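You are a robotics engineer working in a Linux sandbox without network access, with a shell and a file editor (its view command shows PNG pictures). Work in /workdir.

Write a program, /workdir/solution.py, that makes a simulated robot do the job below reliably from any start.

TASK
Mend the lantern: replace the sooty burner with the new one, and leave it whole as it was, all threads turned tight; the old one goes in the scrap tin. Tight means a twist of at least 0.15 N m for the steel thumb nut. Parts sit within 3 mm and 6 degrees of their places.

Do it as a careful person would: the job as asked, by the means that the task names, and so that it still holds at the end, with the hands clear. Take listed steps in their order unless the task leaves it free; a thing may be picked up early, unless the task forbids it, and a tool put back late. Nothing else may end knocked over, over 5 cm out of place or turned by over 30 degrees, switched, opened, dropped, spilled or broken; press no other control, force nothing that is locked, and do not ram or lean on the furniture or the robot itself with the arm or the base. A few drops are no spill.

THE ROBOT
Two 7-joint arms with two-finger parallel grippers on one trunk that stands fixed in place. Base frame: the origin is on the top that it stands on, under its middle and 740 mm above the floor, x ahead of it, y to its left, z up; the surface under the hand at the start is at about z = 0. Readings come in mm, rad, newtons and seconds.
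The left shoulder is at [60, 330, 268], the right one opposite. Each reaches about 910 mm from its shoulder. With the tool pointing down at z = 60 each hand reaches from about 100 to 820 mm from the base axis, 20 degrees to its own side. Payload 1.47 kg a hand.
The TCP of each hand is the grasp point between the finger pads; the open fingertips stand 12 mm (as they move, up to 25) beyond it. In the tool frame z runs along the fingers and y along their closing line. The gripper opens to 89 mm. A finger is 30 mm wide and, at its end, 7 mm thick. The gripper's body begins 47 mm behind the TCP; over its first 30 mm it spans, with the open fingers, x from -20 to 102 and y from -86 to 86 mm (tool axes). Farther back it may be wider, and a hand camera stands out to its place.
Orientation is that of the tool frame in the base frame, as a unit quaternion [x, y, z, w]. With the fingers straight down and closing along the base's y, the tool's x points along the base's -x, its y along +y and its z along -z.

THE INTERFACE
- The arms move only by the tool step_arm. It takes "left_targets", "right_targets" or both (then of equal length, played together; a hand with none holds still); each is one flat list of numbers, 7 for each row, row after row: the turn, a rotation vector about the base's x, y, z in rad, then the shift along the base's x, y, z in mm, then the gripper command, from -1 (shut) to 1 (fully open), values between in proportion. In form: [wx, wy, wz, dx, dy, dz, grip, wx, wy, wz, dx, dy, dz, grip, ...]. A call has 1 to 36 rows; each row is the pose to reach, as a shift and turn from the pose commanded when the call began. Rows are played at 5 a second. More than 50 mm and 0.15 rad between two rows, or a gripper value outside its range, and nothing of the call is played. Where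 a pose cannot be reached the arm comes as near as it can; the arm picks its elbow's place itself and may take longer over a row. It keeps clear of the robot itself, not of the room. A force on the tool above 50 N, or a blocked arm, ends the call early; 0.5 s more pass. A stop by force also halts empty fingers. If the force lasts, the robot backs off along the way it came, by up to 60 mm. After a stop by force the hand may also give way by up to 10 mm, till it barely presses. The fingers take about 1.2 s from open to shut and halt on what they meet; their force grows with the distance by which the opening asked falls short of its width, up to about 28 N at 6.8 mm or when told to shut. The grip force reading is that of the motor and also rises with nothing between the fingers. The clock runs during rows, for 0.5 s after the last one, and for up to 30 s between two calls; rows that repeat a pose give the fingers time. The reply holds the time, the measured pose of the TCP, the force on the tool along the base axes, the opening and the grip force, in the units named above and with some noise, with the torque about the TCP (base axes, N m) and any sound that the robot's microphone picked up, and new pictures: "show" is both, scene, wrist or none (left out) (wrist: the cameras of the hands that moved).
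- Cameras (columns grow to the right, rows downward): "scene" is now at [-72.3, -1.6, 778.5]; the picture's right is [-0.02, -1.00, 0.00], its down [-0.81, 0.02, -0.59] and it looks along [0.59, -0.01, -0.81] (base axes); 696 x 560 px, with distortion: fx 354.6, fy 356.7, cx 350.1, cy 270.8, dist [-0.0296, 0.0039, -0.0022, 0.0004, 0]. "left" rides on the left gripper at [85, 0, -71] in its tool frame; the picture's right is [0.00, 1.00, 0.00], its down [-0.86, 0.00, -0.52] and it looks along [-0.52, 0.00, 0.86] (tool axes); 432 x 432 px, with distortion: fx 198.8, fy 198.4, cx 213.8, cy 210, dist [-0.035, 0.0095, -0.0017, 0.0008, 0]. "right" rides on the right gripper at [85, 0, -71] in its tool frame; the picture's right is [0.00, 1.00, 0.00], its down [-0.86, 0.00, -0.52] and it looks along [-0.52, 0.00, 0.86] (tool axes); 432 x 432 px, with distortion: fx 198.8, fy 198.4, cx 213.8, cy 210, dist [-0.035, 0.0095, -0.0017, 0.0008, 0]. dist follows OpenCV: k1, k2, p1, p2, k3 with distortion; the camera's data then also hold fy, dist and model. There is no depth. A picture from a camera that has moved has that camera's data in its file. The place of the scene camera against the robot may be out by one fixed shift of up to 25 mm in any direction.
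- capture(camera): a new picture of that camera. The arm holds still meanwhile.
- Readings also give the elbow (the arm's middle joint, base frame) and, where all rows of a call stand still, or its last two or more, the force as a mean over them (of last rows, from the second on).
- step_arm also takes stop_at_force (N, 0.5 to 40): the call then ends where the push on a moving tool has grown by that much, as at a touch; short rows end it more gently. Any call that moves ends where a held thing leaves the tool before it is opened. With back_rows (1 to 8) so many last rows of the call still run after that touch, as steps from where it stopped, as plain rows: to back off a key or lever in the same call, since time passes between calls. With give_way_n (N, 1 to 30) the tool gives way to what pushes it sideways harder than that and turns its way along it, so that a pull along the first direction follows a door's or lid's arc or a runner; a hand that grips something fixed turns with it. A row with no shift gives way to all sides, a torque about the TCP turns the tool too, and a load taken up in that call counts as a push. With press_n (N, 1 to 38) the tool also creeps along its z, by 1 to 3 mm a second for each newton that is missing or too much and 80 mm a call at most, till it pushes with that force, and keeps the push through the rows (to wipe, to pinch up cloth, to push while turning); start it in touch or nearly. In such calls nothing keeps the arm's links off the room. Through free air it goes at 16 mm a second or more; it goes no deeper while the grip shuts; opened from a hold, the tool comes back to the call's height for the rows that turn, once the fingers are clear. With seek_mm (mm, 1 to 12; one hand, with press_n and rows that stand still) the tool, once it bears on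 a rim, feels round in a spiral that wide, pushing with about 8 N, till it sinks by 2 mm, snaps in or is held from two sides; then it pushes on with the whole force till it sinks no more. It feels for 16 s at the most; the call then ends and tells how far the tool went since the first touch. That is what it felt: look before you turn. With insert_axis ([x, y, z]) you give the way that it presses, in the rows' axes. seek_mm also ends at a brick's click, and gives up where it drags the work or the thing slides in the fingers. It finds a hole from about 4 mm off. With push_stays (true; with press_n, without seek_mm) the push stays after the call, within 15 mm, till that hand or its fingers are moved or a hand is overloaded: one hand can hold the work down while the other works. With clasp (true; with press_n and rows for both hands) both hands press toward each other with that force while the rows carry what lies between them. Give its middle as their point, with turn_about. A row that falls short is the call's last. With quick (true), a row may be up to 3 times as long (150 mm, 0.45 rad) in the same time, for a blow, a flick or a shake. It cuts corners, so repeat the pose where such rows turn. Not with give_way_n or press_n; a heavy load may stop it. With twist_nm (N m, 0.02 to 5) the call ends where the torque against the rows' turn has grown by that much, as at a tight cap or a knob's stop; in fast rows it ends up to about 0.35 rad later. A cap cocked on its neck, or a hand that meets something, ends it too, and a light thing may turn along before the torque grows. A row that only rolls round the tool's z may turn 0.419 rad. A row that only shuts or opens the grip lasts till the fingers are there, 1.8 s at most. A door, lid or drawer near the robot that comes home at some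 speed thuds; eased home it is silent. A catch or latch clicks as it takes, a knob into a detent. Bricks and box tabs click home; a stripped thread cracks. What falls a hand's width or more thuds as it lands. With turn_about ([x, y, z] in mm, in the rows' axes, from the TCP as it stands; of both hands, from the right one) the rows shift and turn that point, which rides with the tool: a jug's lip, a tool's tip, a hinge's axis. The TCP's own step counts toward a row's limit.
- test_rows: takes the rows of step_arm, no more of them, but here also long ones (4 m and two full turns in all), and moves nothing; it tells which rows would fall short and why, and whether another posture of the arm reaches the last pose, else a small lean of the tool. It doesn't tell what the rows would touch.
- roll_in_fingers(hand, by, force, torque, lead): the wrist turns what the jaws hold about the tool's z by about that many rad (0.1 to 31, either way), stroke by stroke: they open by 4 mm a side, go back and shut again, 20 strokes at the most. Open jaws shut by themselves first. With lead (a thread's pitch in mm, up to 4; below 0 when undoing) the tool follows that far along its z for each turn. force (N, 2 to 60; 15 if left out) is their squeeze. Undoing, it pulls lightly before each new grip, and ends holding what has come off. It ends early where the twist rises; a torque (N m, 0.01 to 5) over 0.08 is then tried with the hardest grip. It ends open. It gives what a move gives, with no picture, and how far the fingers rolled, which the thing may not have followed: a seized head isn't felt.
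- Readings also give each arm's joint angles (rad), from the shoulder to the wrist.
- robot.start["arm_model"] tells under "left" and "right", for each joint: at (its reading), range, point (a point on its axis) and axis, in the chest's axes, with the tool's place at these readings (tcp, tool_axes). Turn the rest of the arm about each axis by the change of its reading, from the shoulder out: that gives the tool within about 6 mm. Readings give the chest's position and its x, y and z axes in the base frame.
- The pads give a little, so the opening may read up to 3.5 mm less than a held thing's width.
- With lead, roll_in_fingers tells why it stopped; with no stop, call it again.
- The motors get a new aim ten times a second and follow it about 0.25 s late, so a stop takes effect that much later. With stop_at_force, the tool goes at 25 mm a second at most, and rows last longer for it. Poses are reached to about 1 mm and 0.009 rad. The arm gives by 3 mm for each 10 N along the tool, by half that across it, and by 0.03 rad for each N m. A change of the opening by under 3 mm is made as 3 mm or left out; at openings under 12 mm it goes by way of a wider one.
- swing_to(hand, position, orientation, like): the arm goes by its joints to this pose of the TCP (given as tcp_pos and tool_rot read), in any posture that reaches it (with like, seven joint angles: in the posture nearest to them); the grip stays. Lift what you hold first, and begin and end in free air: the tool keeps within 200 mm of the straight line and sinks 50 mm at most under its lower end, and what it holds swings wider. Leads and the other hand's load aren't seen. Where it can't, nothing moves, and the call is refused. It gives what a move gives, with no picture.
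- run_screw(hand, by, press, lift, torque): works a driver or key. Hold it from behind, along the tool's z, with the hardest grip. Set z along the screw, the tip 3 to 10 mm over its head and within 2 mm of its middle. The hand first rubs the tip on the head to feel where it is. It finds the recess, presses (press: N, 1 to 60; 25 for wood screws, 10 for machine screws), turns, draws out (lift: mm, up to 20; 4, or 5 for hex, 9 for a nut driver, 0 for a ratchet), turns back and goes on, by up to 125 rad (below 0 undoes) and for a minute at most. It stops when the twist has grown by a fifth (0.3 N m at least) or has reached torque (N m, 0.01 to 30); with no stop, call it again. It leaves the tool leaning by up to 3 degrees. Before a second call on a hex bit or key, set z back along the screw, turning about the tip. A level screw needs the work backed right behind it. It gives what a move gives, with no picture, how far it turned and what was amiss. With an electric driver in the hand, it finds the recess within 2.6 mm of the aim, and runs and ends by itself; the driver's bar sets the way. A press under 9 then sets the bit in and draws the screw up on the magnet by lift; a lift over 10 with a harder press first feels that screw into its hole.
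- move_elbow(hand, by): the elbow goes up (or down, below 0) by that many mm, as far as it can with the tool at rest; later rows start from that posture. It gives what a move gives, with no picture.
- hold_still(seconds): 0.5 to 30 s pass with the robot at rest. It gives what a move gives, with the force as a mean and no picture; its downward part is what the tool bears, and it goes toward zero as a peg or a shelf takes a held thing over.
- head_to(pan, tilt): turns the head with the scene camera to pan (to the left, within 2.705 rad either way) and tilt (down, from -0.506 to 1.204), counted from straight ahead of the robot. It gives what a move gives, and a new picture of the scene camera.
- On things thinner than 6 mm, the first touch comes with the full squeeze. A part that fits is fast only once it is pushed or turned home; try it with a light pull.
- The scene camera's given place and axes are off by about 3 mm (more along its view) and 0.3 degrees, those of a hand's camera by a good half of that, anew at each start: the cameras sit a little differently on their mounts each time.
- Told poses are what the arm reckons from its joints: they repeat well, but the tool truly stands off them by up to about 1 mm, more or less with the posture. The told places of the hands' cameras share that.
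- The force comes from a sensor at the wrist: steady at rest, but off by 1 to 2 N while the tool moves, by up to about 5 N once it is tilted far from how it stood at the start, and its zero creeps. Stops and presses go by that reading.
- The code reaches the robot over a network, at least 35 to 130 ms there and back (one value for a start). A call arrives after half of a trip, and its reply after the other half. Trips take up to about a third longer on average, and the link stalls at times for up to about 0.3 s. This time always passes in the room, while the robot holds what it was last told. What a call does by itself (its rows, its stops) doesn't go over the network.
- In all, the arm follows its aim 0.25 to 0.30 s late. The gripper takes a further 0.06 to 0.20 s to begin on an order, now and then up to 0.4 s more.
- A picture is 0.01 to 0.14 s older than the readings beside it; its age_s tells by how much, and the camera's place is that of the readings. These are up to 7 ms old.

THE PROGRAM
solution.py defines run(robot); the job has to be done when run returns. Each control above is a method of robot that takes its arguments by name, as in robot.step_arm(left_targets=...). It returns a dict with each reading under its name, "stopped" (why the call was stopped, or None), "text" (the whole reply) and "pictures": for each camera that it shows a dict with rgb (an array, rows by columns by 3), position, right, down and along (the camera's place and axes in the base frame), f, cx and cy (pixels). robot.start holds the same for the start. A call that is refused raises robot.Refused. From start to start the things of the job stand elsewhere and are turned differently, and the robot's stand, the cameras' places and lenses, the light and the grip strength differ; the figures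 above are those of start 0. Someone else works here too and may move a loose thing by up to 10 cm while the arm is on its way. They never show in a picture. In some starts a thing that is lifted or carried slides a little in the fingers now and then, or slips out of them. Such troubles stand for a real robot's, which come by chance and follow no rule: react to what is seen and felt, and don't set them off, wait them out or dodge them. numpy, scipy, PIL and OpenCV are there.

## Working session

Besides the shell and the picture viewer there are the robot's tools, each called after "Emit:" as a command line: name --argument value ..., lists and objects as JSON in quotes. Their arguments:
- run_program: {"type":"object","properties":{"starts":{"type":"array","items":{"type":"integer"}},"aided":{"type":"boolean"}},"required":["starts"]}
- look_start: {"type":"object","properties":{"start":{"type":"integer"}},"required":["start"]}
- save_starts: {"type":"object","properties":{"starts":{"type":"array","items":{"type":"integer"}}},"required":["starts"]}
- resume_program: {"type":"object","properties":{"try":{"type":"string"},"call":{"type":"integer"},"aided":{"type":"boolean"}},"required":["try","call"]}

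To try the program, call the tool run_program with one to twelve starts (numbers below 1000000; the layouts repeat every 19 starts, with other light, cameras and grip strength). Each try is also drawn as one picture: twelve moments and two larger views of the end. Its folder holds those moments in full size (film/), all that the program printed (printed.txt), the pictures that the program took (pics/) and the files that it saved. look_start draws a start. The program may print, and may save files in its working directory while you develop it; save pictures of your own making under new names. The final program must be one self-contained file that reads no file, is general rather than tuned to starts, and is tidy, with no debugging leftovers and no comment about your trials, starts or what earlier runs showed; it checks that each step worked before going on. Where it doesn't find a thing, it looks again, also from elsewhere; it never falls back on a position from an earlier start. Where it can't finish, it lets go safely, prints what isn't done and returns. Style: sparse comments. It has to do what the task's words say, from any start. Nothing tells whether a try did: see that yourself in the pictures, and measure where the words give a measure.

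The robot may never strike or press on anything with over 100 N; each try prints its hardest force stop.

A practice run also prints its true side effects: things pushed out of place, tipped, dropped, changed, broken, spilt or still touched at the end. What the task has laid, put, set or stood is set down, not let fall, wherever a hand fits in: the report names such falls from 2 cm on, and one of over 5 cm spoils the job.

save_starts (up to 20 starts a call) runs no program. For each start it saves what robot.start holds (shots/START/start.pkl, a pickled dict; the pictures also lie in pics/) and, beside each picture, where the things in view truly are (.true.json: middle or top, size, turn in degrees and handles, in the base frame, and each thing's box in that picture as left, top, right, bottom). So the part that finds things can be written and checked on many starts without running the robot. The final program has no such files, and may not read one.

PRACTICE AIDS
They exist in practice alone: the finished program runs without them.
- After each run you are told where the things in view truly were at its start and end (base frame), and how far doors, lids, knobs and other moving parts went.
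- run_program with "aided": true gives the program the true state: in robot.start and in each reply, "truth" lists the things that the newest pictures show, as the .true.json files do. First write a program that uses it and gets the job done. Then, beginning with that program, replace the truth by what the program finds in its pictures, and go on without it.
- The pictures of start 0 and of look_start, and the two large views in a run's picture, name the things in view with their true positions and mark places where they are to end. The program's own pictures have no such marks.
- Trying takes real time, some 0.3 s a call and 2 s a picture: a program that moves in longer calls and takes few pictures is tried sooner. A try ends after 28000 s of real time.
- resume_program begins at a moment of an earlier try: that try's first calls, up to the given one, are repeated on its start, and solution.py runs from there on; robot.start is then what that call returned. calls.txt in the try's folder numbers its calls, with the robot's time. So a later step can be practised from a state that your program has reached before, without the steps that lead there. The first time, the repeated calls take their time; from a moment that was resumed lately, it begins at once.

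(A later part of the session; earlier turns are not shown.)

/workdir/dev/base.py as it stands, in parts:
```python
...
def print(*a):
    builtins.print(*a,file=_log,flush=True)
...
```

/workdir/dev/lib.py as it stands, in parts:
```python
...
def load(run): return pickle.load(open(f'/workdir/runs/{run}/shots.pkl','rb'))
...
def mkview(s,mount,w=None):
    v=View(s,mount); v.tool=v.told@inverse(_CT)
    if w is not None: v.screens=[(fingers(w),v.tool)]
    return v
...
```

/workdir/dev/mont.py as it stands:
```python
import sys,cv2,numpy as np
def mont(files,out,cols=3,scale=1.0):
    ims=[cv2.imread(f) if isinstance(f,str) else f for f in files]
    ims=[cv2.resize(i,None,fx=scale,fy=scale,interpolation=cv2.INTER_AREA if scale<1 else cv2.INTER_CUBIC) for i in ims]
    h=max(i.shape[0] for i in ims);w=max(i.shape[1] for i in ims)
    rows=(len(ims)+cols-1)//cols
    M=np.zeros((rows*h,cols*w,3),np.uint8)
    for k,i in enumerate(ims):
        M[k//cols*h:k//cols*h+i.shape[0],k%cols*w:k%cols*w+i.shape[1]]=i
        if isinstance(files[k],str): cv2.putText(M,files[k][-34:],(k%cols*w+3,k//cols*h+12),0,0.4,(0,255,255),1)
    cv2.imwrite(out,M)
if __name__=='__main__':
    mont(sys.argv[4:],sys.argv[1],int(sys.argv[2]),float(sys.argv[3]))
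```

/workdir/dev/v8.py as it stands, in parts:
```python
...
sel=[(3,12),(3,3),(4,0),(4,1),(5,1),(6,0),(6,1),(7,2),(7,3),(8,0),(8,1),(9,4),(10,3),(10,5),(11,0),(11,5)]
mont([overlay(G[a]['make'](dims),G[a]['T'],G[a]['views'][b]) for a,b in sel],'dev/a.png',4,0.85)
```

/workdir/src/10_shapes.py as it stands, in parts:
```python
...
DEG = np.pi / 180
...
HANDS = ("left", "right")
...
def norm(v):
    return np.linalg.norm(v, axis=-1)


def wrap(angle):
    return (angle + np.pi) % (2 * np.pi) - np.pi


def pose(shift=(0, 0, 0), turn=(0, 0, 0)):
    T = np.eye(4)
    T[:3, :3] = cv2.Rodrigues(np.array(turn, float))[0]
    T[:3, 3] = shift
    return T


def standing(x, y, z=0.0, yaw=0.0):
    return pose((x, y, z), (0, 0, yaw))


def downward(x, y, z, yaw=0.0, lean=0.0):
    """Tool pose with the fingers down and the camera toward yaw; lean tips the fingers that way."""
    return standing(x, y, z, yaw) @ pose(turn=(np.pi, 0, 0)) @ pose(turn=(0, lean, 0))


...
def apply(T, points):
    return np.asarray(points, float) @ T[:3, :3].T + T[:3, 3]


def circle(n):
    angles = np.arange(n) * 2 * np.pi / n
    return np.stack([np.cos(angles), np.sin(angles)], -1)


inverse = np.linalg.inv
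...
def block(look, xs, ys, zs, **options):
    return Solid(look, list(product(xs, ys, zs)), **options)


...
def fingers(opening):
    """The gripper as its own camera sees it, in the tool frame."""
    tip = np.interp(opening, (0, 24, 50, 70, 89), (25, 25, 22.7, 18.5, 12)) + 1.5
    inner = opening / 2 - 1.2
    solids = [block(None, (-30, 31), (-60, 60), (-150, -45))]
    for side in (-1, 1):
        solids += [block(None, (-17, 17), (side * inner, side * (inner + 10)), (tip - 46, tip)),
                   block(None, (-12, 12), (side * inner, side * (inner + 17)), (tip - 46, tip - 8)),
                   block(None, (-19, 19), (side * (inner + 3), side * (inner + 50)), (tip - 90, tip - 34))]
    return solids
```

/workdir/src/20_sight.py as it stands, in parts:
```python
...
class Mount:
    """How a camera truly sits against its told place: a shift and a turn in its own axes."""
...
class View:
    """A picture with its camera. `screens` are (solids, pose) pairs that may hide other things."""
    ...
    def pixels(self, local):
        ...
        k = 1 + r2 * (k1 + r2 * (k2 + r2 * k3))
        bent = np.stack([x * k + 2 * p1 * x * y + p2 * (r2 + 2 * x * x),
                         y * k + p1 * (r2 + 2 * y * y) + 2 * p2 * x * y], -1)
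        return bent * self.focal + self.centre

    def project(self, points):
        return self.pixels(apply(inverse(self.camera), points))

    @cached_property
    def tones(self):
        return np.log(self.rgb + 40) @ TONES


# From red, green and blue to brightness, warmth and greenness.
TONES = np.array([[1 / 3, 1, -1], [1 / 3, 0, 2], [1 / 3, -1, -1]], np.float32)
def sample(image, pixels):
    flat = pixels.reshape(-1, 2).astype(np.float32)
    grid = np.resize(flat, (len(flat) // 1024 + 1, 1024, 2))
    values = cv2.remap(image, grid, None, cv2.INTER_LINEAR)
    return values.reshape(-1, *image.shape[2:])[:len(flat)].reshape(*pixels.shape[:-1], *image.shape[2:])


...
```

Emit:
run_program --starts '[10,11,12,13,14,15,16,17,18]' --aided true

```text
start 10: the program ran to its end; ended at 11 s after 5 calls; force stops 0; side effects: none; picture: runs/024_start10/film.png
truly, at the start (base frame, mm): lantern base middle [356.0, 72.0, 84.0], turned -168.0 degrees; new burner middle [215.0, 160.0, 21.0], turned 82.0 degrees; lantern globe middle [356.0, 72.0, 100.0], turned -168.0 degrees; lantern hood middle [356.0, 72.0, 178.0], turned -168.0 degrees; steel thumb nut middle [407.0, 83.0, 163.0], turned -168.0 degrees; steel thumb nut middle [305.0, 62.0, 163.0], turned -168.0 degrees; sooty burner middle [355.0, 78.0, 57.0], turned -168.0 degrees; lan scrap top [169.0, -47.0, 4.0], turned -113.0 degrees; scrap tin middle [169.0, -47.0, 14.0], turned -113.0 degrees
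truly, at the end (base frame, mm): lantern base middle [356.0, 72.0, 84.0], turned -168.0 degrees; new burner middle [215.0, 160.0, 21.0], turned 82.0 degrees; lantern globe middle [356.0, 72.0, 100.0], turned -168.0 degrees; lantern hood middle [356.0, 72.0, 178.0], turned -168.0 degrees; steel thumb nut middle [407.0, 83.0, 163.0], turned -168.0 degrees; steel thumb nut middle [305.0, 62.0, 163.0], turned -168.0 degrees; sooty burner middle [355.0, 78.0, 57.0], turned -168.0 degrees; lan scrap top [169.0, -47.0, 4.0], turned -113.0 degrees; scrap tin middle [169.0, -47.0, 14.0], turned -113.0 degrees

start 11: the program ran to its end; ended at 11 s after 5 calls; force stops 0; side effects: none; picture: runs/024_start11/film.png
truly, at the start (base frame, mm): lantern base middle [194.0, -78.0, 84.0], turned 58.0 degrees; new burner middle [-88.0, -97.0, 21.0], turned -164.0 degrees; lantern globe middle [194.0, -78.0, 100.0], turned 58.0 degrees; lantern hood middle [194.0, -78.0, 178.0], turned 58.0 degrees; steel thumb nut middle [167.0, -122.0, 163.0], turned 58.0 degrees; steel thumb nut middle [222.0, -34.0, 163.0], turned 58.0 degrees; sooty burner middle [200.0, -81.0, 57.0], turned 58.0 degrees; lan scrap top [89.0, 82.0, 4.0], turned 124.0 degrees
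truly, at the end (base frame, mm): lantern base middle [194.0, -78.0, 84.0], turned 58.0 degrees; new burner middle [-88.0, -97.0, 21.0], turned -164.0 degrees; lantern globe middle [194.0, -78.0, 100.0], turned 58.0 degrees; lantern hood middle [194.0, -78.0, 178.0], turned 58.0 degrees; steel thumb nut middle [167.0, -122.0, 163.0], turned 58.0 degrees; steel thumb nut middle [222.0, -34.0, 163.0], turned 58.0 degrees; sooty burner middle [200.0, -81.0, 57.0], turned 58.0 degrees; lan scrap top [89.0, 82.0, 4.0], turned 124.0 degrees

start 12: the program ran to its end; ended at 11 s after 5 calls; force stops 0; side effects: none; picture: runs/024_start12/film.png
truly, at the start (base frame, mm): lantern base middle [291.0, 74.0, 84.0], turned -139.0 degrees; new burner middle [140.0, 188.0, 21.0], turned -114.0 degrees; lantern globe middle [291.0, 74.0, 100.0], turned -139.0 degrees; lantern hood middle [291.0, 74.0, 178.0], turned -139.0 degrees; steel thumb nut middle [330.0, 108.0, 163.0], turned -139.0 degrees; steel thumb nut middle [252.0, 40.0, 163.0], turned -139.0 degrees; sooty burner middle [287.0, 79.0, 57.0], turned -139.0 degrees; lan scrap top [95.0, -116.0, 4.0], turned -170.0 degrees; lantern leaflet middle [599.0, 292.0, 133.0], turned -145.0 degrees
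truly, at the end (base frame, mm): lantern base middle [291.0, 74.0, 84.0], turned -139.0 degrees; new burner middle [140.0, 188.0, 21.0], turned -114.0 degrees; lantern globe middle [291.0, 74.0, 100.0], turned -139.0 degrees; lantern hood middle [291.0, 74.0, 178.0], turned -139.0 degrees; steel thumb nut middle [330.0, 108.0, 163.0], turned -139.0 degrees; steel thumb nut middle [252.0, 40.0, 163.0], turned -139.0 degrees; sooty burner middle [287.0, 79.0, 57.0], turned -139.0 degrees; lan scrap top [95.0, -116.0, 4.0], turned -170.0 degrees; lantern leaflet middle [599.0, 292.0, 133.0], turned -145.0 degrees

start 13: the program ran to its end; ended at 12 s after 5 calls; force stops 0; side effects: none; picture: runs/024_start13/film.png
truly, at the start (base frame, mm): lantern base middle [110.0, 185.0, 84.0], turned -88.0 degrees; new burner middle [199.0, 44.0, 21.0], turned -164.0 degrees; lantern globe middle [110.0, 185.0, 100.0], turned -88.0 degrees; lantern hood middle [110.0, 185.0, 178.0], turned -88.0 degrees; steel thumb nut middle [109.0, 237.0, 163.0], turned -88.0 degrees; steel thumb nut middle [112.0, 133.0, 163.0], turned -88.0 degrees; sooty burner middle [104.0, 184.0, 57.0], turned -88.0 degrees; lan scrap top [377.0, -139.0, 4.0], turned -53.0 degrees; lantern leaflet middle [467.0, 521.0, 133.0], turned -80.0 degrees; scrap tin middle [377.0, -139.0, 14.0], turned -53.0 degrees
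truly, at the end (base frame, mm): lantern base middle [110.0, 185.0, 84.0], turned -88.0 degrees; new burner middle [199.0, 44.0, 21.0], turned -164.0 degrees; lantern globe middle [110.0, 185.0, 100.0], turned -88.0 degrees; lantern hood middle [110.0, 185.0, 178.0], turned -88.0 degrees; steel thumb nut middle [109.0, 237.0, 163.0], turned -88.0 degrees; steel thumb nut middle [112.0, 133.0, 163.0], turned -88.0 degrees; sooty burner middle [104.0, 184.0, 57.0], turned -88.0 degrees; lan scrap top [377.0, -139.0, 4.0], turned -53.0 degrees; lantern leaflet middle [467.0, 521.0, 133.0], turned -80.0 degrees; scrap tin middle [377.0, -139.0, 14.0], turned -53.0 degrees

start 14: the program ran to its end; ended at 11 s after 5 calls; force stops 0; side effects: none; picture: runs/024_start14/film.png
truly, at the start (base frame, mm): lantern base middle [600.0, -11.0, 84.0], turned -166.0 degrees; new burner middle [400.0, 50.0, 21.0], turned 64.0 degrees; lantern globe middle [600.0, -11.0, 100.0], turned -166.0 degrees; lantern hood middle [600.0, -11.0, 178.0], turned -166.0 degrees; steel thumb nut middle [650.0, 2.0, 163.0], turned -166.0 degrees; steel thumb nut middle [550.0, -24.0, 163.0], turned -166.0 degrees; sooty burner middle [599.0, -5.0, 57.0], turned -166.0 degrees; lan scrap top [392.0, -108.0, 4.0], turned -177.0 degrees; scrap tin middle [392.0, -108.0, 14.0], turned -177.0 degrees
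truly, at the end (base frame, mm): lantern base middle [600.0, -11.0, 84.0], turned -166.0 degrees; new burner middle [400.0, 50.0, 21.0], turned 64.0 degrees; lantern globe middle [600.0, -11.0, 100.0], turned -166.0 degrees; lantern hood middle [600.0, -11.0, 178.0], turned -166.0 degrees; steel thumb nut middle [650.0, 2.0, 163.0], turned -166.0 degrees; steel thumb nut middle [550.0, -24.0, 163.0], turned -166.0 degrees; sooty burner middle [599.0, -5.0, 57.0], turned -166.0 degrees; lan scrap top [392.0, -108.0, 4.0], turned -177.0 degrees; scrap tin middle [392.0, -108.0, 14.0], turned -177.0 degrees

start 15: the program ran to its end; ended at 12 s after 5 calls; force stops 0; side effects: none; picture: runs/024_start15/film.png
truly, at the start (base frame, mm): lantern base middle [345.0, -16.0, 84.0], turned 65.0 degrees; new burner middle [100.0, -71.0, 21.0], turned -100.0 degrees; lantern globe middle [345.0, -16.0, 100.0], turned 65.0 degrees; lantern hood middle [345.0, -16.0, 178.0], turned 65.0 degrees; steel thumb nut middle [323.0, -63.0, 163.0], turned 65.0 degrees; steel thumb nut middle [367.0, 32.0, 163.0], turned 65.0 degrees; sooty burner middle [350.0, -18.0, 57.0], turned 65.0 degrees; lan scrap top [160.0, 56.0, 4.0], turned 125.0 degrees; lantern leaflet middle [336.0, -479.0, 133.0], turned 115.0 degrees
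truly, at the end (base frame, mm): lantern base middle [345.0, -16.0, 84.0], turned 65.0 degrees; new burner middle [100.0, -71.0, 21.0], turned -100.0 degrees; lantern globe middle [345.0, -16.0, 100.0], turned 65.0 degrees; lantern hood middle [345.0, -16.0, 178.0], turned 65.0 degrees; steel thumb nut middle [323.0, -63.0, 163.0], turned 65.0 degrees; steel thumb nut middle [367.0, 32.0, 163.0], turned 65.0 degrees; sooty burner middle [350.0, -18.0, 57.0], turned 65.0 degrees; lan scrap top [160.0, 56.0, 4.0], turned 125.0 degrees; lantern leaflet middle [336.0, -479.0, 133.0], turned 115.0 degrees

start 16: the program ran to its end; ended at 11 s after 5 calls; force stops 0; side effects: none; picture: runs/024_start16/film.png
truly, at the start (base frame, mm): lantern base middle [595.0, 88.0, 84.0], turned 173.0 degrees; new burner middle [389.0, 55.0, 21.0], turned -162.0 degrees; lantern globe middle [595.0, 88.0, 100.0], turned 173.0 degrees; lantern hood middle [595.0, 88.0, 178.0], turned 173.0 degrees; steel thumb nut middle [647.0, 82.0, 163.0], turned 173.0 degrees; steel thumb nut middle [543.0, 94.0, 163.0], turned 173.0 degrees; sooty burner middle [596.0, 94.0, 57.0], turned 173.0 degrees; lan scrap top [359.0, -103.0, 4.0], turned -172.0 degrees; scrap tin middle [359.0, -103.0, 14.0], turned -172.0 degrees
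truly, at the end (base frame, mm): lantern base middle [595.0, 88.0, 84.0], turned 173.0 degrees; new burner middle [389.0, 55.0, 21.0], turned -162.0 degrees; lantern globe middle [595.0, 88.0, 100.0], turned 173.0 degrees; lantern hood middle [595.0, 88.0, 178.0], turned 173.0 degrees; steel thumb nut middle [647.0, 82.0, 163.0], turned 173.0 degrees; steel thumb nut middle [543.0, 94.0, 163.0], turned 173.0 degrees; sooty burner middle [596.0, 94.0, 57.0], turned 173.0 degrees; lan scrap top [359.0, -103.0, 4.0], turned -172.0 degrees; scrap tin middle [359.0, -103.0, 14.0], turned -172.0 degrees

start 17: the program ran to its end; ended at 11 s after 5 calls; force stops 0; side effects: none; picture: runs/024_start17/film.png
truly, at the start (base frame, mm): lantern base middle [506.0, -82.0, 84.0], turned 179.0 degrees; new burner middle [489.0, 98.0, 21.0], turned -136.0 degrees; lantern globe middle [506.0, -82.0, 100.0], turned 179.0 degrees; lantern hood middle [506.0, -82.0, 178.0], turned 179.0 degrees; steel thumb nut middle [558.0, -83.0, 163.0], turned 179.0 degrees; steel thumb nut middle [454.0, -81.0, 163.0], turned 179.0 degrees; sooty burner middle [506.0, -75.0, 57.0], turned 179.0 degrees; lan scrap top [300.0, 37.0, 4.0], turned -158.0 degrees; scrap tin middle [300.0, 37.0, 14.0], turned -158.0 degrees
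truly, at the end (base frame, mm): lantern base middle [506.0, -82.0, 84.0], turned 179.0 degrees; new burner middle [489.0, 98.0, 21.0], turned -136.0 degrees; lantern globe middle [506.0, -82.0, 100.0], turned 179.0 degrees; lantern hood middle [506.0, -82.0, 178.0], turned 179.0 degrees; steel thumb nut middle [558.0, -83.0, 163.0], turned 179.0 degrees; steel thumb nut middle [454.0, -81.0, 163.0], turned 179.0 degrees; sooty burner middle [506.0, -75.0, 57.0], turned 179.0 degrees; lan scrap top [300.0, 37.0, 4.0], turned -158.0 degrees; scrap tin middle [300.0, 37.0, 14.0], turned -158.0 degrees

start 18: the program ran to its end; ended at 11 s after 5 calls; force stops 0; side effects: none; picture: runs/024_start18/film.png
truly, at the start (base frame, mm): lantern base middle [234.0, 222.0, 84.0], turned -56.0 degrees; new burner middle [219.0, -9.0, 21.0], turned -150.0 degrees; lantern globe middle [234.0, 222.0, 100.0], turned -56.0 degrees; lantern hood middle [234.0, 222.0, 178.0], turned -56.0 degrees; steel thumb nut middle [205.0, 265.0, 163.0], turned -56.0 degrees; steel thumb nut middle [264.0, 179.0, 163.0], turned -56.0 degrees; sooty burner middle [229.0, 218.0, 57.0], turned -56.0 degrees; lan scrap top [335.0, -222.0, 4.0], turned -101.0 degrees; lantern leaflet middle [561.0, 251.0, 133.0], turned -102.0 degrees
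truly, at the end (base frame, mm): lantern base middle [234.0, 222.0, 84.0], turned -56.0 degrees; new burner middle [219.0, -9.0, 21.0], turned -150.0 degrees; lantern globe middle [234.0, 222.0, 100.0], turned -56.0 degrees; lantern hood middle [234.0, 222.0, 178.0], turned -56.0 degrees; steel thumb nut middle [205.0, 265.0, 163.0], turned -56.0 degrees; steel thumb nut middle [264.0, 179.0, 163.0], turned -56.0 degrees; sooty burner middle [229.0, 218.0, 57.0], turned -56.0 degrees; lan scrap top [335.0, -222.0, 4.0], turned -101.0 degrees; lantern leaflet middle [561.0, 251.0, 133.0], turned -102.0 degrees
```

```bash
cd /workdir && cat > src/15_arms.py <<'EOF'


# ---------------------------------------------------------------- model of the arms

# The left arm is the mirror image of the right one.
MIRROR = {"right": np.eye(4), "left": np.diag([1.0, -1, 1, 1])}
FOOT = {"right": np.array([60.0, -330]), "left": np.array([60.0, 330])}
OTHER = {"left": "right", "right": "left"}
CHAIN = [pose(shift, (twist * DEG, 0, 0)) for shift, twist in (
    ((0, 0, 268), 0), ((0, 0, 0), -90), ((0, -293, 0), 90), ((52.5, 0, 0), 90),
    ((77.5, -342.5, 0), 90), ((0, 0, 0), 90), ((76, 97, 0), -90))]
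LOWEST = np.array([-2.95, -1.9, -2.95, 0.2, -2.95, -1.55, -2.95])
HIGHEST = np.array([2.95, 1.95, 2.95, 2.45, 2.95, 3.0, 2.95])


def balls(*capsules):
    """Rows of x, y, z, radius that fill the given (end, end, radius) capsules."""
    return np.array([(*point, r) for a, b, r in capsules
                     for point in np.linspace(a, b, 1 + int(np.ceil(norm(np.subtract(a, b)) / r)))])


LINK_BALLS = [
    balls(((0, 0, 40), (0, 0, 225), 48), ((0, 0, 0), (0, 0, 0), 65), ((-60, 0, 25), (-80, 0, 25), 25)),
    balls(((0, 0, 0), (0, 0, 0), 54)),
    balls(((0, 0, 65), (0, -110, 72), 51), ((0, -125, 35), (0, -130, 0), 48), ((0, -175, 0), (0, -220, 0), 47)),
    balls(((20, 0, -40), (52, 0, 0), 52)),
    balls(((0, 0, 45), (60, -60, 50), 47), ((70, -85, 20), (77, -200, 0), 43)),
    balls(((0, 15, -105), (0, 30, -70), 40), ((0, 35, -35), (0, 40, 0), 37)),
    balls(((0, 0, 0), (76, 0, 0), 43), ((76, 40, 0), (76, 80, 0), 42)),
    balls(((0, -20, -80), (0, -10, -145), 36), ((0, 20, -80), (0, 10, -145), 36), ((55, 0, -120), (95, 0, -82), 20),
          ((-42, -12, -102), (-42, 12, -102), 24), ((0, 60, -40), (0, 36, 6), 18), ((0, -60, -40), (0, -36, 6), 18)),
]
BALL_LINK = np.concatenate([[k] * len(rows) for k, rows in enumerate(LINK_BALLS)])
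TRUNK = balls(((0, 0, 15), (0, 0, 15), 60), ((-85, 0, 90), (48, 0, 90), 34), ((0, 0, 110), (-160, 0, 800), 27),
              ((-140, 0, 850), (-140, 0, 850), 125))


def links(joints):
    """Frames of the right arm's foot and links for rows of joint angles; the last is the tool's."""
    angles = np.atleast_2d(joints) * (1, 1, 1, -1, 1, 1, 1) + (0, 0, 0, np.pi, 0, 0, 0)
    spins = np.tile(np.eye(4), (*angles.shape, 1, 1))
    spins[..., 0, 0] = spins[..., 1, 1] = np.cos(angles)
    spins[..., 1, 0], spins[..., 0, 1] = np.sin(angles), -np.sin(angles)
    spins[:, 6, 2, 3] = 150
    frames = [np.tile(standing(*FOOT["right"]), (len(angles), 1, 1))]
    for k, step in enumerate(CHAIN):
        frames.append(frames[-1] @ step @ spins[:, k])
    return np.stack(frames, 1)


def tool_at(side, joints):
    return MIRROR[side] @ links(joints)[0, -1] @ MIRROR[side]


def body(side, joints, load=np.zeros((0, 4))):
    """Balls that fill the arm and its load (balls in the tool frame), for rows of joint angles."""
    rows = np.vstack([*LINK_BALLS, load @ MIRROR[side]])
    frames = links(joints)[:, np.append(BALL_LINK, np.full(len(load), 7))]
    centres = (frames[..., :3, :3] @ rows[:, :3, None])[..., 0] + frames[..., :3, 3]
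    return np.concatenate([centres, np.tile(rows[:, 3:], (len(frames), 1, 1))], -1) @ MIRROR[side]


def postures(side, tools, swivel=0.0):
    """Elbow-up joint angles for each tool pose, with the third joint at swivel, and which are valid."""
    goals = MIRROR[side] @ np.reshape(tools, (-1, 4, 4)) @ MIRROR[side]
    flange = goals[:, :3, 3] - 247 * goals[:, :3, 2] - (*FOOT["right"], 268)
    heading = np.arctan2(flange[:, 1], flange[:, 0])
    outward = np.c_[np.cos(heading), np.sin(heading), 0 * heading]
    pitch = np.arctan2((goals[:, :3, 2] * outward).sum(1), -goals[:, 2, 2])
    out, up = norm(flange[:, :2]) - 76 * np.cos(pitch), flange[:, 2] - 76 * np.sin(pitch)
    upper, lower = np.hypot(293, 52.5), np.hypot(342.5, 77.5)
    span = np.clip(np.hypot(out, up), 60, upper + lower - 1)
    q = np.zeros((len(goals), 7))
    q[:, 0] = heading
    q[:, 1] = (np.arctan2(out, up) - np.arccos((upper ** 2 + span ** 2 - lower ** 2) / (2 * upper * span))
               - np.arctan2(52.5, 293))
    q[:, 3] = (np.arccos((upper ** 2 + lower ** 2 - span ** 2) / (2 * upper * lower))
               - np.arctan2(52.5, 293) - np.arctan2(77.5, 342.5))
    q[:, 5] = q[:, 3] - q[:, 1] - pitch
    unrolled = links(q)[:, -1]
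    q[:, 6] = np.arctan2(*[(goals[:, :3, 0] * unrolled[:, :3, k]).sum(1) for k in (1, 0)])
    q[:, 2] = swivel
    q[:, 0] -= swivel
    free = [0, 1, 3, 4, 5, 6]
    for _ in range(12):
        frames = links(q)
        tool, axes = frames[:, -1], frames[:, 1:, :3, 2][:, free]
        miss = np.c_[(goals[:, :3, 3] - tool[:, :3, 3]) / 300,
                     0.5 * np.cross(tool[:, :3, :3], goals[:, :3, :3], axis=1).sum(2)]
        if abs(miss).max() < 1e-4:
            break
        rates = np.concatenate([np.cross(axes, tool[:, None, :3, 3] - frames[:, 1:, :3, 3][:, free]) / 300, axes], -1)
        step = np.linalg.solve(rates @ rates.transpose(0, 2, 1) + 1e-4 * np.eye(6), rates @ miss[..., None])[..., 0]
        q[:, free] += step / np.maximum(1, 2 * abs(step).max(1, keepdims=True))
    q[:, [0, 4, 6]] = wrap(q[:, [0, 4, 6]])
    return q, (norm(miss) < 1e-3) & (q > LOWEST).all(1) & (q < HIGHEST).all(1)
EOF
cat > dev/k1.py <<'EOF'
from lib import *
for i in range(19):
    s=pickle.load(open(f'shots/{i}/start.pkl','rb'))
    for h in HANDS:
        q=np.array(s[h+'_joint angles']); T=tool_at(h,q); q2,ok=postures(h,T,q[2]); q0,ok0=postures(h,T,0)
        print(i,h[0],T[:3,3].round(),(T[:3,3]-s[h+'_tcp_pos']).round(1),q,ok,abs(wrap(q2[0]-q)).max().round(3),q0[0,[0,1,6]])
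t=time.time(); postures('left',[downward(300+i,0,100,0.3) for i in range(500)],0.5); print(time.time()-t, len(BALL_LINK))
EOF
python dev/k1.py
```

```text
0 l [335. 203. 434.] [ 0.3  0.2 -0.5] [ 1.17 -0.6  -0.44  1.91 -0.25  1.78 -2.4 ] [False] 1.489 [ 0.35 -0.75 -2.72]
0 r [ 372. -123.  379.] [ 0.2 -0.2 -0.2] [ 0.39 -0.34  0.15  1.94  0.05  1.53 -2.6 ] [False] 1.529 [ 0.59 -0.66 -2.5 ]
1 l [349. 178. 367.] [ 0.1 -0.1  0.2] [ 0.87 -0.53 -0.27  2.11 -0.14  1.54 -2.51] [False] 1.86 [ 0.33 -0.99 -2.47]
1 r [384. -73. 353.] [-0.4  0.2 -0.7] [ 0.75 -0.22 -0.07  1.91 -0.02  1.45 -2.46] [False] 1.426 [ 0.66 -0.5  -2.44]
2 l [363. 147. 341.] [-0.  -0.1 -0.1] [ 0.84 -0.43 -0.23  2.12 -0.1   1.44 -2.5 ] [False] 2.108 [ 0.47 -0.92 -2.33]
2 r [ 439. -146.  338.] [-0.2  0.9  0. ] [ 0.51 -0.2  -0.05  1.93 -0.01  1.41 -2.68] [False] 1.62 [ 0.44 -0.52 -2.65]
3 l [364. 519. 364.] [ 0.2  0.  -0.2] [-0.61 -0.4   0.04  2.04  0.01  1.5   2.57] [False] 1.946 [-0.52 -0.85  2.44]
3 r [ 327. -330.  356.] [-0.2  0.2 -0.4] [ 0.95 -0.91 -0.54  2.25 -0.42  1.72 -2.6 ] [False] 2.448 [-0.01 -0.56  3.14]
4 l [337. 317. 370.] [-0.4 -0.2  0.2] [ 0.9  -0.82 -0.5   2.19 -0.36  1.7  -2.64] [False] 2.188 [ 0.07 -1.2  -2.99]
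4 r [463.  -1. 332.] [ 0.3  0.  -0. ] [ 0.48  0.15  0.22  1.57 -0.03  1.43 -2.43] [False] 2.601 [ 0.68 -0.77 -2.46]
5 l [376. 485. 416.] [-0.3  0.7 -0.2] [-1.14 -0.45  0.48  1.87  0.2   1.67  2.47] [False] 1.959 [-0.47 -0.55  2.67]
5 r [319.  24. 424.] [-0.4  0.4 -0.5] [ 0.83 -0.08  0.1   1.57  0.01  1.66 -2.21] [False] 2.703 [ 0.94 -0.9  -2.2 ]
6 l [354. 544. 414.] [-0.2 -0.  -0.3] [-0.63 -0.34 -0.    1.85 -0.    1.64  2.51] [False] 1.552 [-0.63 -0.47  2.5 ]
6 r [387.  55. 340.] [-0.1  0.1 -0.7] [ 0.74  0.1   0.14  1.61 -0.01  1.44 -2.27] [False] 1.374 [ 0.87 -0.11 -2.28]
7 l [364. 143. 371.] [-0.5 -0.2 -0.2] [ 1.16 -0.46 -0.46  2.02 -0.2   1.54 -2.39] [False] 1.717 [ 0.52 -0.82 -2.48]
7 r [ 407. -221.  407.] [0.5 0.4 0.3] [ 0.19 -0.35  0.09  1.88  0.03  1.61 -2.87] [False] 1.547 [ 0.3  -0.54 -2.83]
8 l [ 69. 730. 327.] [ 0.3  0.1 -0.5] [-1.49 -0.27 -0.05  2.03 -0.01  1.38  1.6 ] [False] 1.924 [-1.55 -0.71  1.59]
8 r [384.  77. 363.] [-0.3  0.2 -0.2] [ 0.83  0.16  0.07  1.46 -0.01  1.52 -2.23] [False] 1.612 [ 0.9   1.32 -2.24]
9 l [ 69. 730. 418.] [-0.1  0.  -0.4] [-1.5  -0.22 -0.04  1.73 -0.01  1.64  1.6 ] [False] 1.177 [-1.55 -0.36  1.59]
9 r [318.  44. 409.] [ 0.2  0.1 -1.1] [ 0.89 -0.04  0.07  1.57  0.    1.62 -2.17] [False] 1.483 [ 0.97 -0.47 -2.17]
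10 l [333. 207. 348.] [-0.  -0.3 -0.7] [ 0.82 -0.64 -0.27  2.23 -0.16  1.53 -2.53] [False] 2.33 [ 0.58 -1.15 -2.1 ]
10 r [385. -72. 353.] [ 0.2 -0.8 -0.5] [ 0.7  -0.21 -0.03  1.91 -0.01  1.45 -2.46] [False] 1.67 [ 0.66 -0.49 -2.44]
11 l [463.   6. 360.] [-0.4  0.1 -0.1] [ 0.49  0.15  0.21  1.48 -0.03  1.51 -2.44] [False] 2.512 [ 0.68  1.36 -2.47]
11 r [ 357. -343.  328.] [ 0.1  0.  -0.3] [ 1.33 -1.11 -0.74  2.24 -0.67  1.81 -2.39] [False] 2.132 [-0.5  -0.53  2.77]
12 l [336. 200. 400.] [-0.3 -0.1 -0.2] [ 1.09 -0.62 -0.41  2.04 -0.24  1.68 -2.42] [False] 1.527 [ 0.28 -0.99 -2.65]
12 r [ 375. -113.  419.] [-0.2 -0.1  0.1] [ 0.94 -0.29 -0.27  1.77 -0.07  1.65 -2.46] [False] 1.176 [ 0.6  -0.28 -2.54]
13 l [347. 499. 378.] [ 0.  -0.3 -0.3] [-0.71 -0.48  0.13  2.06  0.06  1.56  2.55] [False] 1.977 [-0.45 -0.93  2.47]
13 r [391.  21. 364.] [ 0.4  0.1 -0.7] [ 0.73  0.02  0.08  1.62 -0.    1.49 -2.33] [False] 1.487 [ 0.81 -0.25 -2.33]
14 l [376. 108. 394.] [-0.3 -0.2 -0.1] [ 1.11 -0.31 -0.4   1.85 -0.12  1.58 -2.41] [False] 1.507 [ 0.61 -0.44 -2.52]
14 r [ 363. -146.  428.] [ 0.2  0.1 -0.1] [ 0.31 -0.36  0.17  1.82  0.06  1.68 -2.66] [False] 1.829 [ 0.55 -0.42 -2.6 ]
15 l [417. 202. 356.] [ 0.1 -0.1  0.1] [ 1.63 -0.67 -0.89  1.98 -0.51  1.62 -2.31] [False] 2.41 [ 0.33 -0.75 -2.72]
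15 r [ 352. -171.  402.] [-0.3 -0.4 -0.3] [ 1.13 -0.52 -0.43  1.97 -0.21  1.65 -2.41] [False] 1.309 [ 0.46 -0.8  -2.6 ]
16 l [359. 155. 428.] [-0.2 -0.6 -0.4] [ 0.88 -0.4  -0.25  1.84 -0.1   1.69 -2.51] [False] 2.592 [ 0.54 -0.49 -2.61]
16 r [382. -85. 399.] [ 0.3 -0.1  0.1] [ 0.77 -0.22 -0.1   1.78 -0.02  1.58 -2.48] [False] 1.422 [ 0.65 -0.25 -2.5 ]
17 l [373. 118. 341.] [-0.  -0.7 -0. ] [ 0.69 -0.34 -0.08  2.06 -0.03  1.42 -2.52] [False] 1.976 [ 0.57 -0.8  -2.38]
17 r [ 393. -244.  394.] [ 0.2  0.2 -0.7] [ 0.16 -0.42  0.07  1.97  0.03  1.59 -2.92] [False] 1.803 [ 0.23 -0.78 -2.86]
18 l [366. 485. 371.] [-0.2 -0.4 -0.2] [-0.83 -0.47  0.26  2.06  0.12  1.54  2.55] [False] 1.976 [-0.41 -0.91  2.53]
18 r [391.  20. 400.] [-0.  -0.1  0.1] [ 0.72  0.04  0.09  1.49 -0.01  1.6  -2.33] [False] 2.669 [ 0.66  1.8  -2.19]
0.027129173278808594 55
```

```bash
cd /workdir && python - <<'EOF'
p='src/15_arms.py'; s=open(p).read()
s=s.replace('''    q[:, 3] = (np.arccos((upper ** 2 + lower ** 2 - span ** 2) / (2 * upper * lower))
               - np.arctan2(52.5, 293) - np.arctan2(77.5, 342.5))
    q[:, 5] = q[:, 3] - q[:, 1] - pitch''','''    q[:, 3] = (np.arccos((span ** 2 - upper ** 2 - lower ** 2) / (2 * upper * lower))
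               + np.arctan2(52.5, 293) + np.arctan2(77.5, 342.5))
    q[:, 5] = np.pi - q[:, 3] - q[:, 1] - pitch''')
s=s.replace("-2.95, 0.2, -2.95","-2.95, 0.65, -2.95").replace("2.95, 2.45, 2.95","2.95, 2.95, 2.95")
open(p,'w').write(s)
EOF
python dev/k1.py | cut -d'[' -f5- | paste - - | head -20
```

```text
False] 2.297 [ 0.43 -0.51 -2.71]	False] 0.357 [ 0.59 -0.34 -2.55]
False] 2.03 [ 0.48 -0.5  -2.65]	 True] 0.0 [ 0.67 -0.22 -2.47]
False] 1.567 [ 0.55 -0.42 -2.6 ]	 True] 0.0 [ 0.45 -0.19 -2.69]
 True] 0.0 [-0.55 -0.4   2.58]	False] 2.899 [-0.   -0.71  3.14]
False] 2.866 [ 0.05 -0.66 -3.1 ]	False] 0.141 [ 0.68  0.14 -2.46]
False] 1.185 [-0.46 -0.38  2.69]	 True] 0.0 [ 0.94 -0.08 -2.2 ]
 True] 0.0 [-0.63 -0.34  2.51]	 True] 0.0 [ 0.87  0.1  -2.28]
False] 2.192 [ 0.55 -0.4  -2.59]	 True] 0.0 [ 0.3  -0.35 -2.84]
 True] 0.0 [-1.55 -0.27  1.59]	 True] 0.0 [ 0.9   0.16 -2.24]
 True] 0.0 [-1.55 -0.22  1.59]	 True] 0.0 [ 0.97 -0.04 -2.17]
False] 2.467 [ 0.43 -0.6  -2.72]	 True] 0.0 [ 0.67 -0.21 -2.47]
False] 0.227 [ 0.68  0.15 -2.46]	False] 2.798 [-0.04 -0.62  3.1 ]
False] 2.657 [ 0.44 -0.55 -2.7 ]	False] 0.525 [ 0.6  -0.28 -2.54]
False] 0.263 [-0.53 -0.47  2.61]	 True] 0.0 [ 0.81  0.02 -2.33]
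False] 0.605 [ 0.61 -0.28 -2.53]	False] 0.264 [ 0.55 -0.36 -2.6 ]
False] 2.784 [ 0.34 -0.33 -2.8 ]	False] 2.213 [ 0.5  -0.45 -2.64]
 True] 0.0 [ 0.53 -0.38 -2.61]	False] 0.234 [ 0.65 -0.22 -2.5 ]
False] 0.153 [ 0.59 -0.34 -2.55]	 True] 0.0 [ 0.25 -0.42 -2.89]
False] 1.666 [-0.47 -0.45  2.67]	 True] 0.0 [ 0.81  0.04 -2.33]
0.033522844314575195 55	
```

```bash
cd /workdir && cat >> dev/lib.py <<'EOF'
def survey(i):
    d=load(f'0{23 if i<10 else 24}_start{i}'); s=d['start']; V=[]
    Q={h:np.array(s[h+'_joint angles']) for h in HANDS}; B={h:body(h,Q[h])[0] for h in HANDS}; m=Mount(12,0.005)
    for r in d['head']:
        v=View(r['pictures']['scene'],m); v.blank(np.vstack([B['left'],B['right'],TRUNK[:-3]])); V.append(v)
    for h in HANDS:
        v=mkview(s['pictures'][h],Mount(1.5,0.003),89); v.blank(np.vstack([B[h][BALL_LINK<6],B[OTHER[h]],TRUNK])); V.append(v)
    tr={t['name']:t for r in d['head']+[s] for t in r['truth']}
    return V,Q,tr
EOF
python - <<'EOF'
p='/workdir/src/20_sight.py'; s=open(p).read()
s=s.replace('''    @cached_property
    def tones(self):''','''    def paint(self, mask, points):
        local = apply(inverse(self.camera), points)
        local = local[local[:, 2] > 0.25 * norm(local)]
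        if len(local) > 2:
            cv2.fillConvexPoly(mask, cv2.convexHull(self.pixels(local).round().astype(np.int32)), 0)

    def blank(self, robot_balls):
        """Leave out the parts of the picture that show the robot."""
        for ball in robot_balls:
            self.paint(self.open, ball[:3] + (ball[3] + 10) * SPHERE)

    @cached_property
    def clear(self):
        mask = self.open.copy()
        for solids, T in self.screens:
            for solid in solids:
                self.paint(mask, apply(T, solid.points))
        return mask

    @cached_property
    def tones(self):''').replace('''# From red''','''SPHERE = np.array([(*(np.cos(rise) * c), np.sin(rise)) for rise in np.arange(-75, 76, 25) * DEG for c in circle(14)])
# From red''')
open(p,'w').write(s)
p='/workdir/src/10_shapes.py'; s=open(p).read()
s=s.replace("block(None, (-30, 31), (-60, 60), (-150, -45))","block(None, (-30, 31), (-60, 60), (-90, -45))")
open(p,'w').write(s)
EOF
cat > dev/t1.py <<'EOF'
from lib import *
C=6; xs=np.arange(1100,-600,-C); ys=np.arange(1000,-1000,-C)
P=np.stack([*np.meshgrid(xs,ys,indexing='ij'),np.zeros((len(xs),len(ys)))],-1)
ims=[]
for i in range(19):
    V,Q,tr=survey(i); out=np.zeros(P.shape); best=np.zeros(P.shape[:2])
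    for k,v in enumerate(V):
        L=apply(inverse(v.camera),P); px=v.pixels(L); ok=(sample(v.clear,px)>0.99)*(L[...,2]/norm(L))*(1 if k<5 else 0.3)
        m=ok>best; out[m]=sample(v.rgb,px)[m]; best=np.maximum(best,ok)
    im=out[...,::-1].astype(np.uint8).copy()
    for h in HANDS: cv2.circle(im,(int((1000-FOOT[h][1])/C),int((1100-FOOT[h][0])/C)),int(125/C),(0,0,255),1)
    cv2.putText(im,str(i),(3,15),0,0.6,(0,255,255),2); ims.append(im)
mont(ims,'dev/a.png',5)
EOF
cd /workdir && time python dev/t1.py
```

```text
real	0m2.898s
user	0m2.763s
sys	0m0.252s
```

View /workdir/dev/a.png

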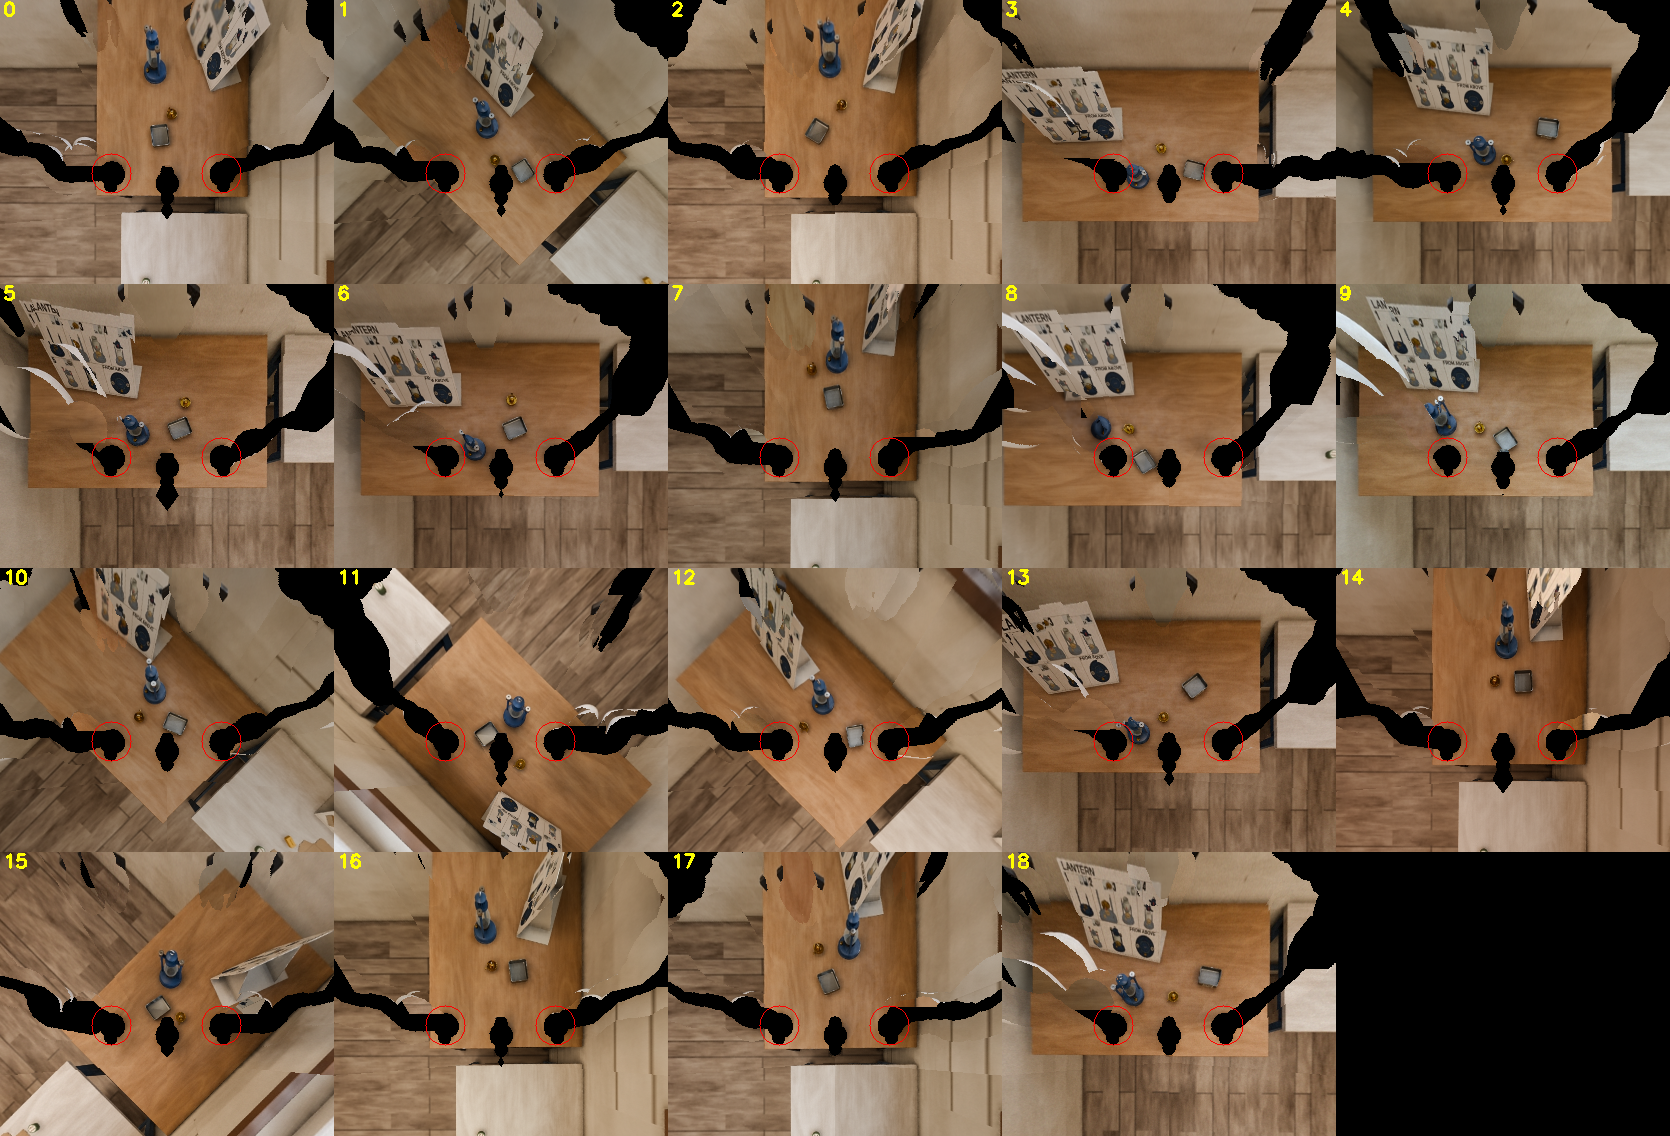

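```bash
cd /workdir && python - <<'EOF'
p='src/15_arms.py'; s=open(p).read()
s=s.replace('''    angles = np.atleast_2d(joints) * (1, 1, 1, -1, 1, 1, 1) +''','''    angles = np.atleast_2d(joints) * SENSE +''')
s=s.replace("LOWEST =","SENSE = np.array([1, 1, 1, -1, 1, 1, 1])\nLOWEST =")
s=s.replace("q[:, free] += step /","q[:, free] += SENSE[free] * step /")
open(p,'w').write(s)
p='src/20_sight.py'; s=open(p).read()
s=s.replace("self.paint(self.open, ball[:3] + (ball[3] + 10) * SPHERE)","self.paint(self.open, ball[:3] + (1.2 * ball[3] + 4) * SPHERE)")
open(p,'w').write(s)
EOF
python dev/k1.py | grep -c True
cat > dev/t2.py <<'EOF'
from lib import *
C=6; xs=np.arange(1100,-600,-C); ys=np.arange(1000,-1000,-C)
P=np.stack([*np.meshgrid(xs,ys,indexing='ij'),np.zeros((len(xs),len(ys)))],-1)
ims=[]
for i in (0,7,9,14,17):
    V,Q,tr=survey(i); out=np.zeros(P.shape); best=np.zeros(P.shape[:2])
    for k,v in enumerate(V):
        L=apply(inverse(v.camera),P); px=v.pixels(L); ok=(sample(v.clear,px)>0.99)*(L[...,2]/norm(L))*(1 if k<5 else 0.3)
        t=np.log(sample(cv2.GaussianBlur(v.rgb,(0,0),1),px)+8)@TONES
        near=(ok>0)&(norm(P[...,:2]-(150,0))<300); ref=np.median(t[near],0); print(i,k,near.sum(),ref,np.percentile(t[near]-ref,[15,85],axis=0).T.ravel())
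        m=ok>best; out[m]=(t-ref)[m]; best=np.maximum(best,ok)
    for c,k in ((0,1.2),(1,0.6),(2,0.3)):
        im=cv2.applyColorMap(np.clip(128+127*out[...,c]/k,0,255).astype(np.uint8),cv2.COLORMAP_JET); im[best==0]=0; ims.append(im)
mont([ims[3*i+c] for c in range(3) for i in range(5)],'dev/a.png',5)
EOF
python dev/t2.py 2>/dev/null
```

```text
38
0 0 5021 [4.78 0.65 0.06] [-0.22  0.08 -0.08  0.06 -0.03  0.02]
0 1 581 [4.81 0.62 0.06] [-0.66  0.09 -0.05  0.04 -0.02  0.02]
0 2 5005 [4.72 0.69 0.07] [-0.22  0.08 -0.07  0.06 -0.02  0.02]
0 3 560 [4.65 0.73 0.07] [-0.81  0.06 -0.1   0.09 -0.03  0.04]
0 4 6544 [4.75 0.66 0.06] [-0.13  0.08 -0.07  0.07 -0.02  0.02]
0 5 4407 [4.64 0.71 0.04] [-0.14  0.09 -0.07  0.12 -0.03  0.03]
0 6 3757 [4.71 0.67 0.07] [-0.15  0.12 -0.11  0.09 -0.02  0.02]
7 0 5082 [4.67 0.67 0.08] [-0.1   0.06 -0.06  0.06 -0.03  0.02]
7 1 658 [4.7  0.67 0.08] [-0.5   0.09 -0.05  0.05 -0.02  0.02]
7 2 5022 [4.65 0.72 0.09] [-0.12  0.09 -0.05  0.05 -0.02  0.02]
7 3 603 [4.6  0.75 0.09] [-0.77  0.07 -0.1   0.07 -0.03  0.03]
7 4 6546 [4.68 0.68 0.08] [-0.11  0.07 -0.05  0.07 -0.02  0.02]
7 5 3761 [4.78 0.48 0.1 ] [-0.14  0.07 -0.07  0.09 -0.03  0.02]
7 6 3033 [4.83 0.68 0.04] [-0.15  0.08 -0.07  0.1  -0.01  0.02]
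9 0 5298 [4.89 0.46 0.06] [-0.07  0.06 -0.07  0.08 -0.02  0.03]
9 1 951 [4.87 0.53 0.07] [-0.04  0.05 -0.08  0.04 -0.02  0.02]
9 2 5291 [4.92 0.45 0.06] [-0.09  0.07 -0.07  0.08 -0.02  0.02]
9 3 948 [4.97 0.47 0.07] [-0.08  0.06 -0.06  0.05 -0.02  0.02]
9 4 6541 [4.89 0.47 0.06] [-0.08  0.07 -0.06  0.07 -0.02  0.02]
9 5 1227 [4.8  0.55 0.03] [-0.65  0.08 -0.87  0.08 -0.06  0.03]
9 6 4739 [4.87 0.41 0.09] [-0.09  0.05 -0.06  0.08 -0.02  0.02]
14 0 4812 [4.61 0.85 0.07] [-0.11  0.07 -0.06  0.07 -0.03  0.02]
14 1 355 [4.66 0.82 0.06] [-0.6   0.07 -0.05  0.04 -0.02  0.02]
14 2 4791 [4.55 0.9  0.08] [-0.19  0.08 -0.05  0.07 -0.02  0.02]
14 3 346 [4.5  0.94 0.09] [-0.82  0.06 -0.08  0.07 -0.03  0.03]
14 4 6521 [4.61 0.84 0.07] [-0.13  0.09 -0.06  0.08 -0.02  0.02]
14 5 3802 [4.69 0.71 0.05] [-0.17  0.09 -0.07  0.11 -0.02  0.03]
14 6 4118 [5.03 0.67 0.07] [-0.17  0.1  -0.09  0.1  -0.02  0.03]
17 0 5712 [4.8  0.63 0.06] [-0.16  0.08 -0.07  0.08 -0.03  0.03]
17 1 1569 [4.83 0.64 0.07] [-0.6   0.1  -0.07  0.08 -0.02  0.03]
17 2 5651 [4.75 0.7  0.08] [-0.19  0.07 -0.07  0.06 -0.02  0.02]
17 3 1509 [4.63 0.74 0.08] [-0.68  0.08 -0.09  0.08 -0.02  0.03]
17 4 6529 [4.78 0.66 0.07] [-0.12  0.08 -0.06  0.07 -0.02  0.02]
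17 5 3481 [4.71 0.75 0.01] [-0.13  0.07 -0.11  0.1  -0.03  0.03]
17 6 3066 [4.79 0.8  0.05] [-0.13  0.1  -0.09  0.09 -0.02  0.02]
```

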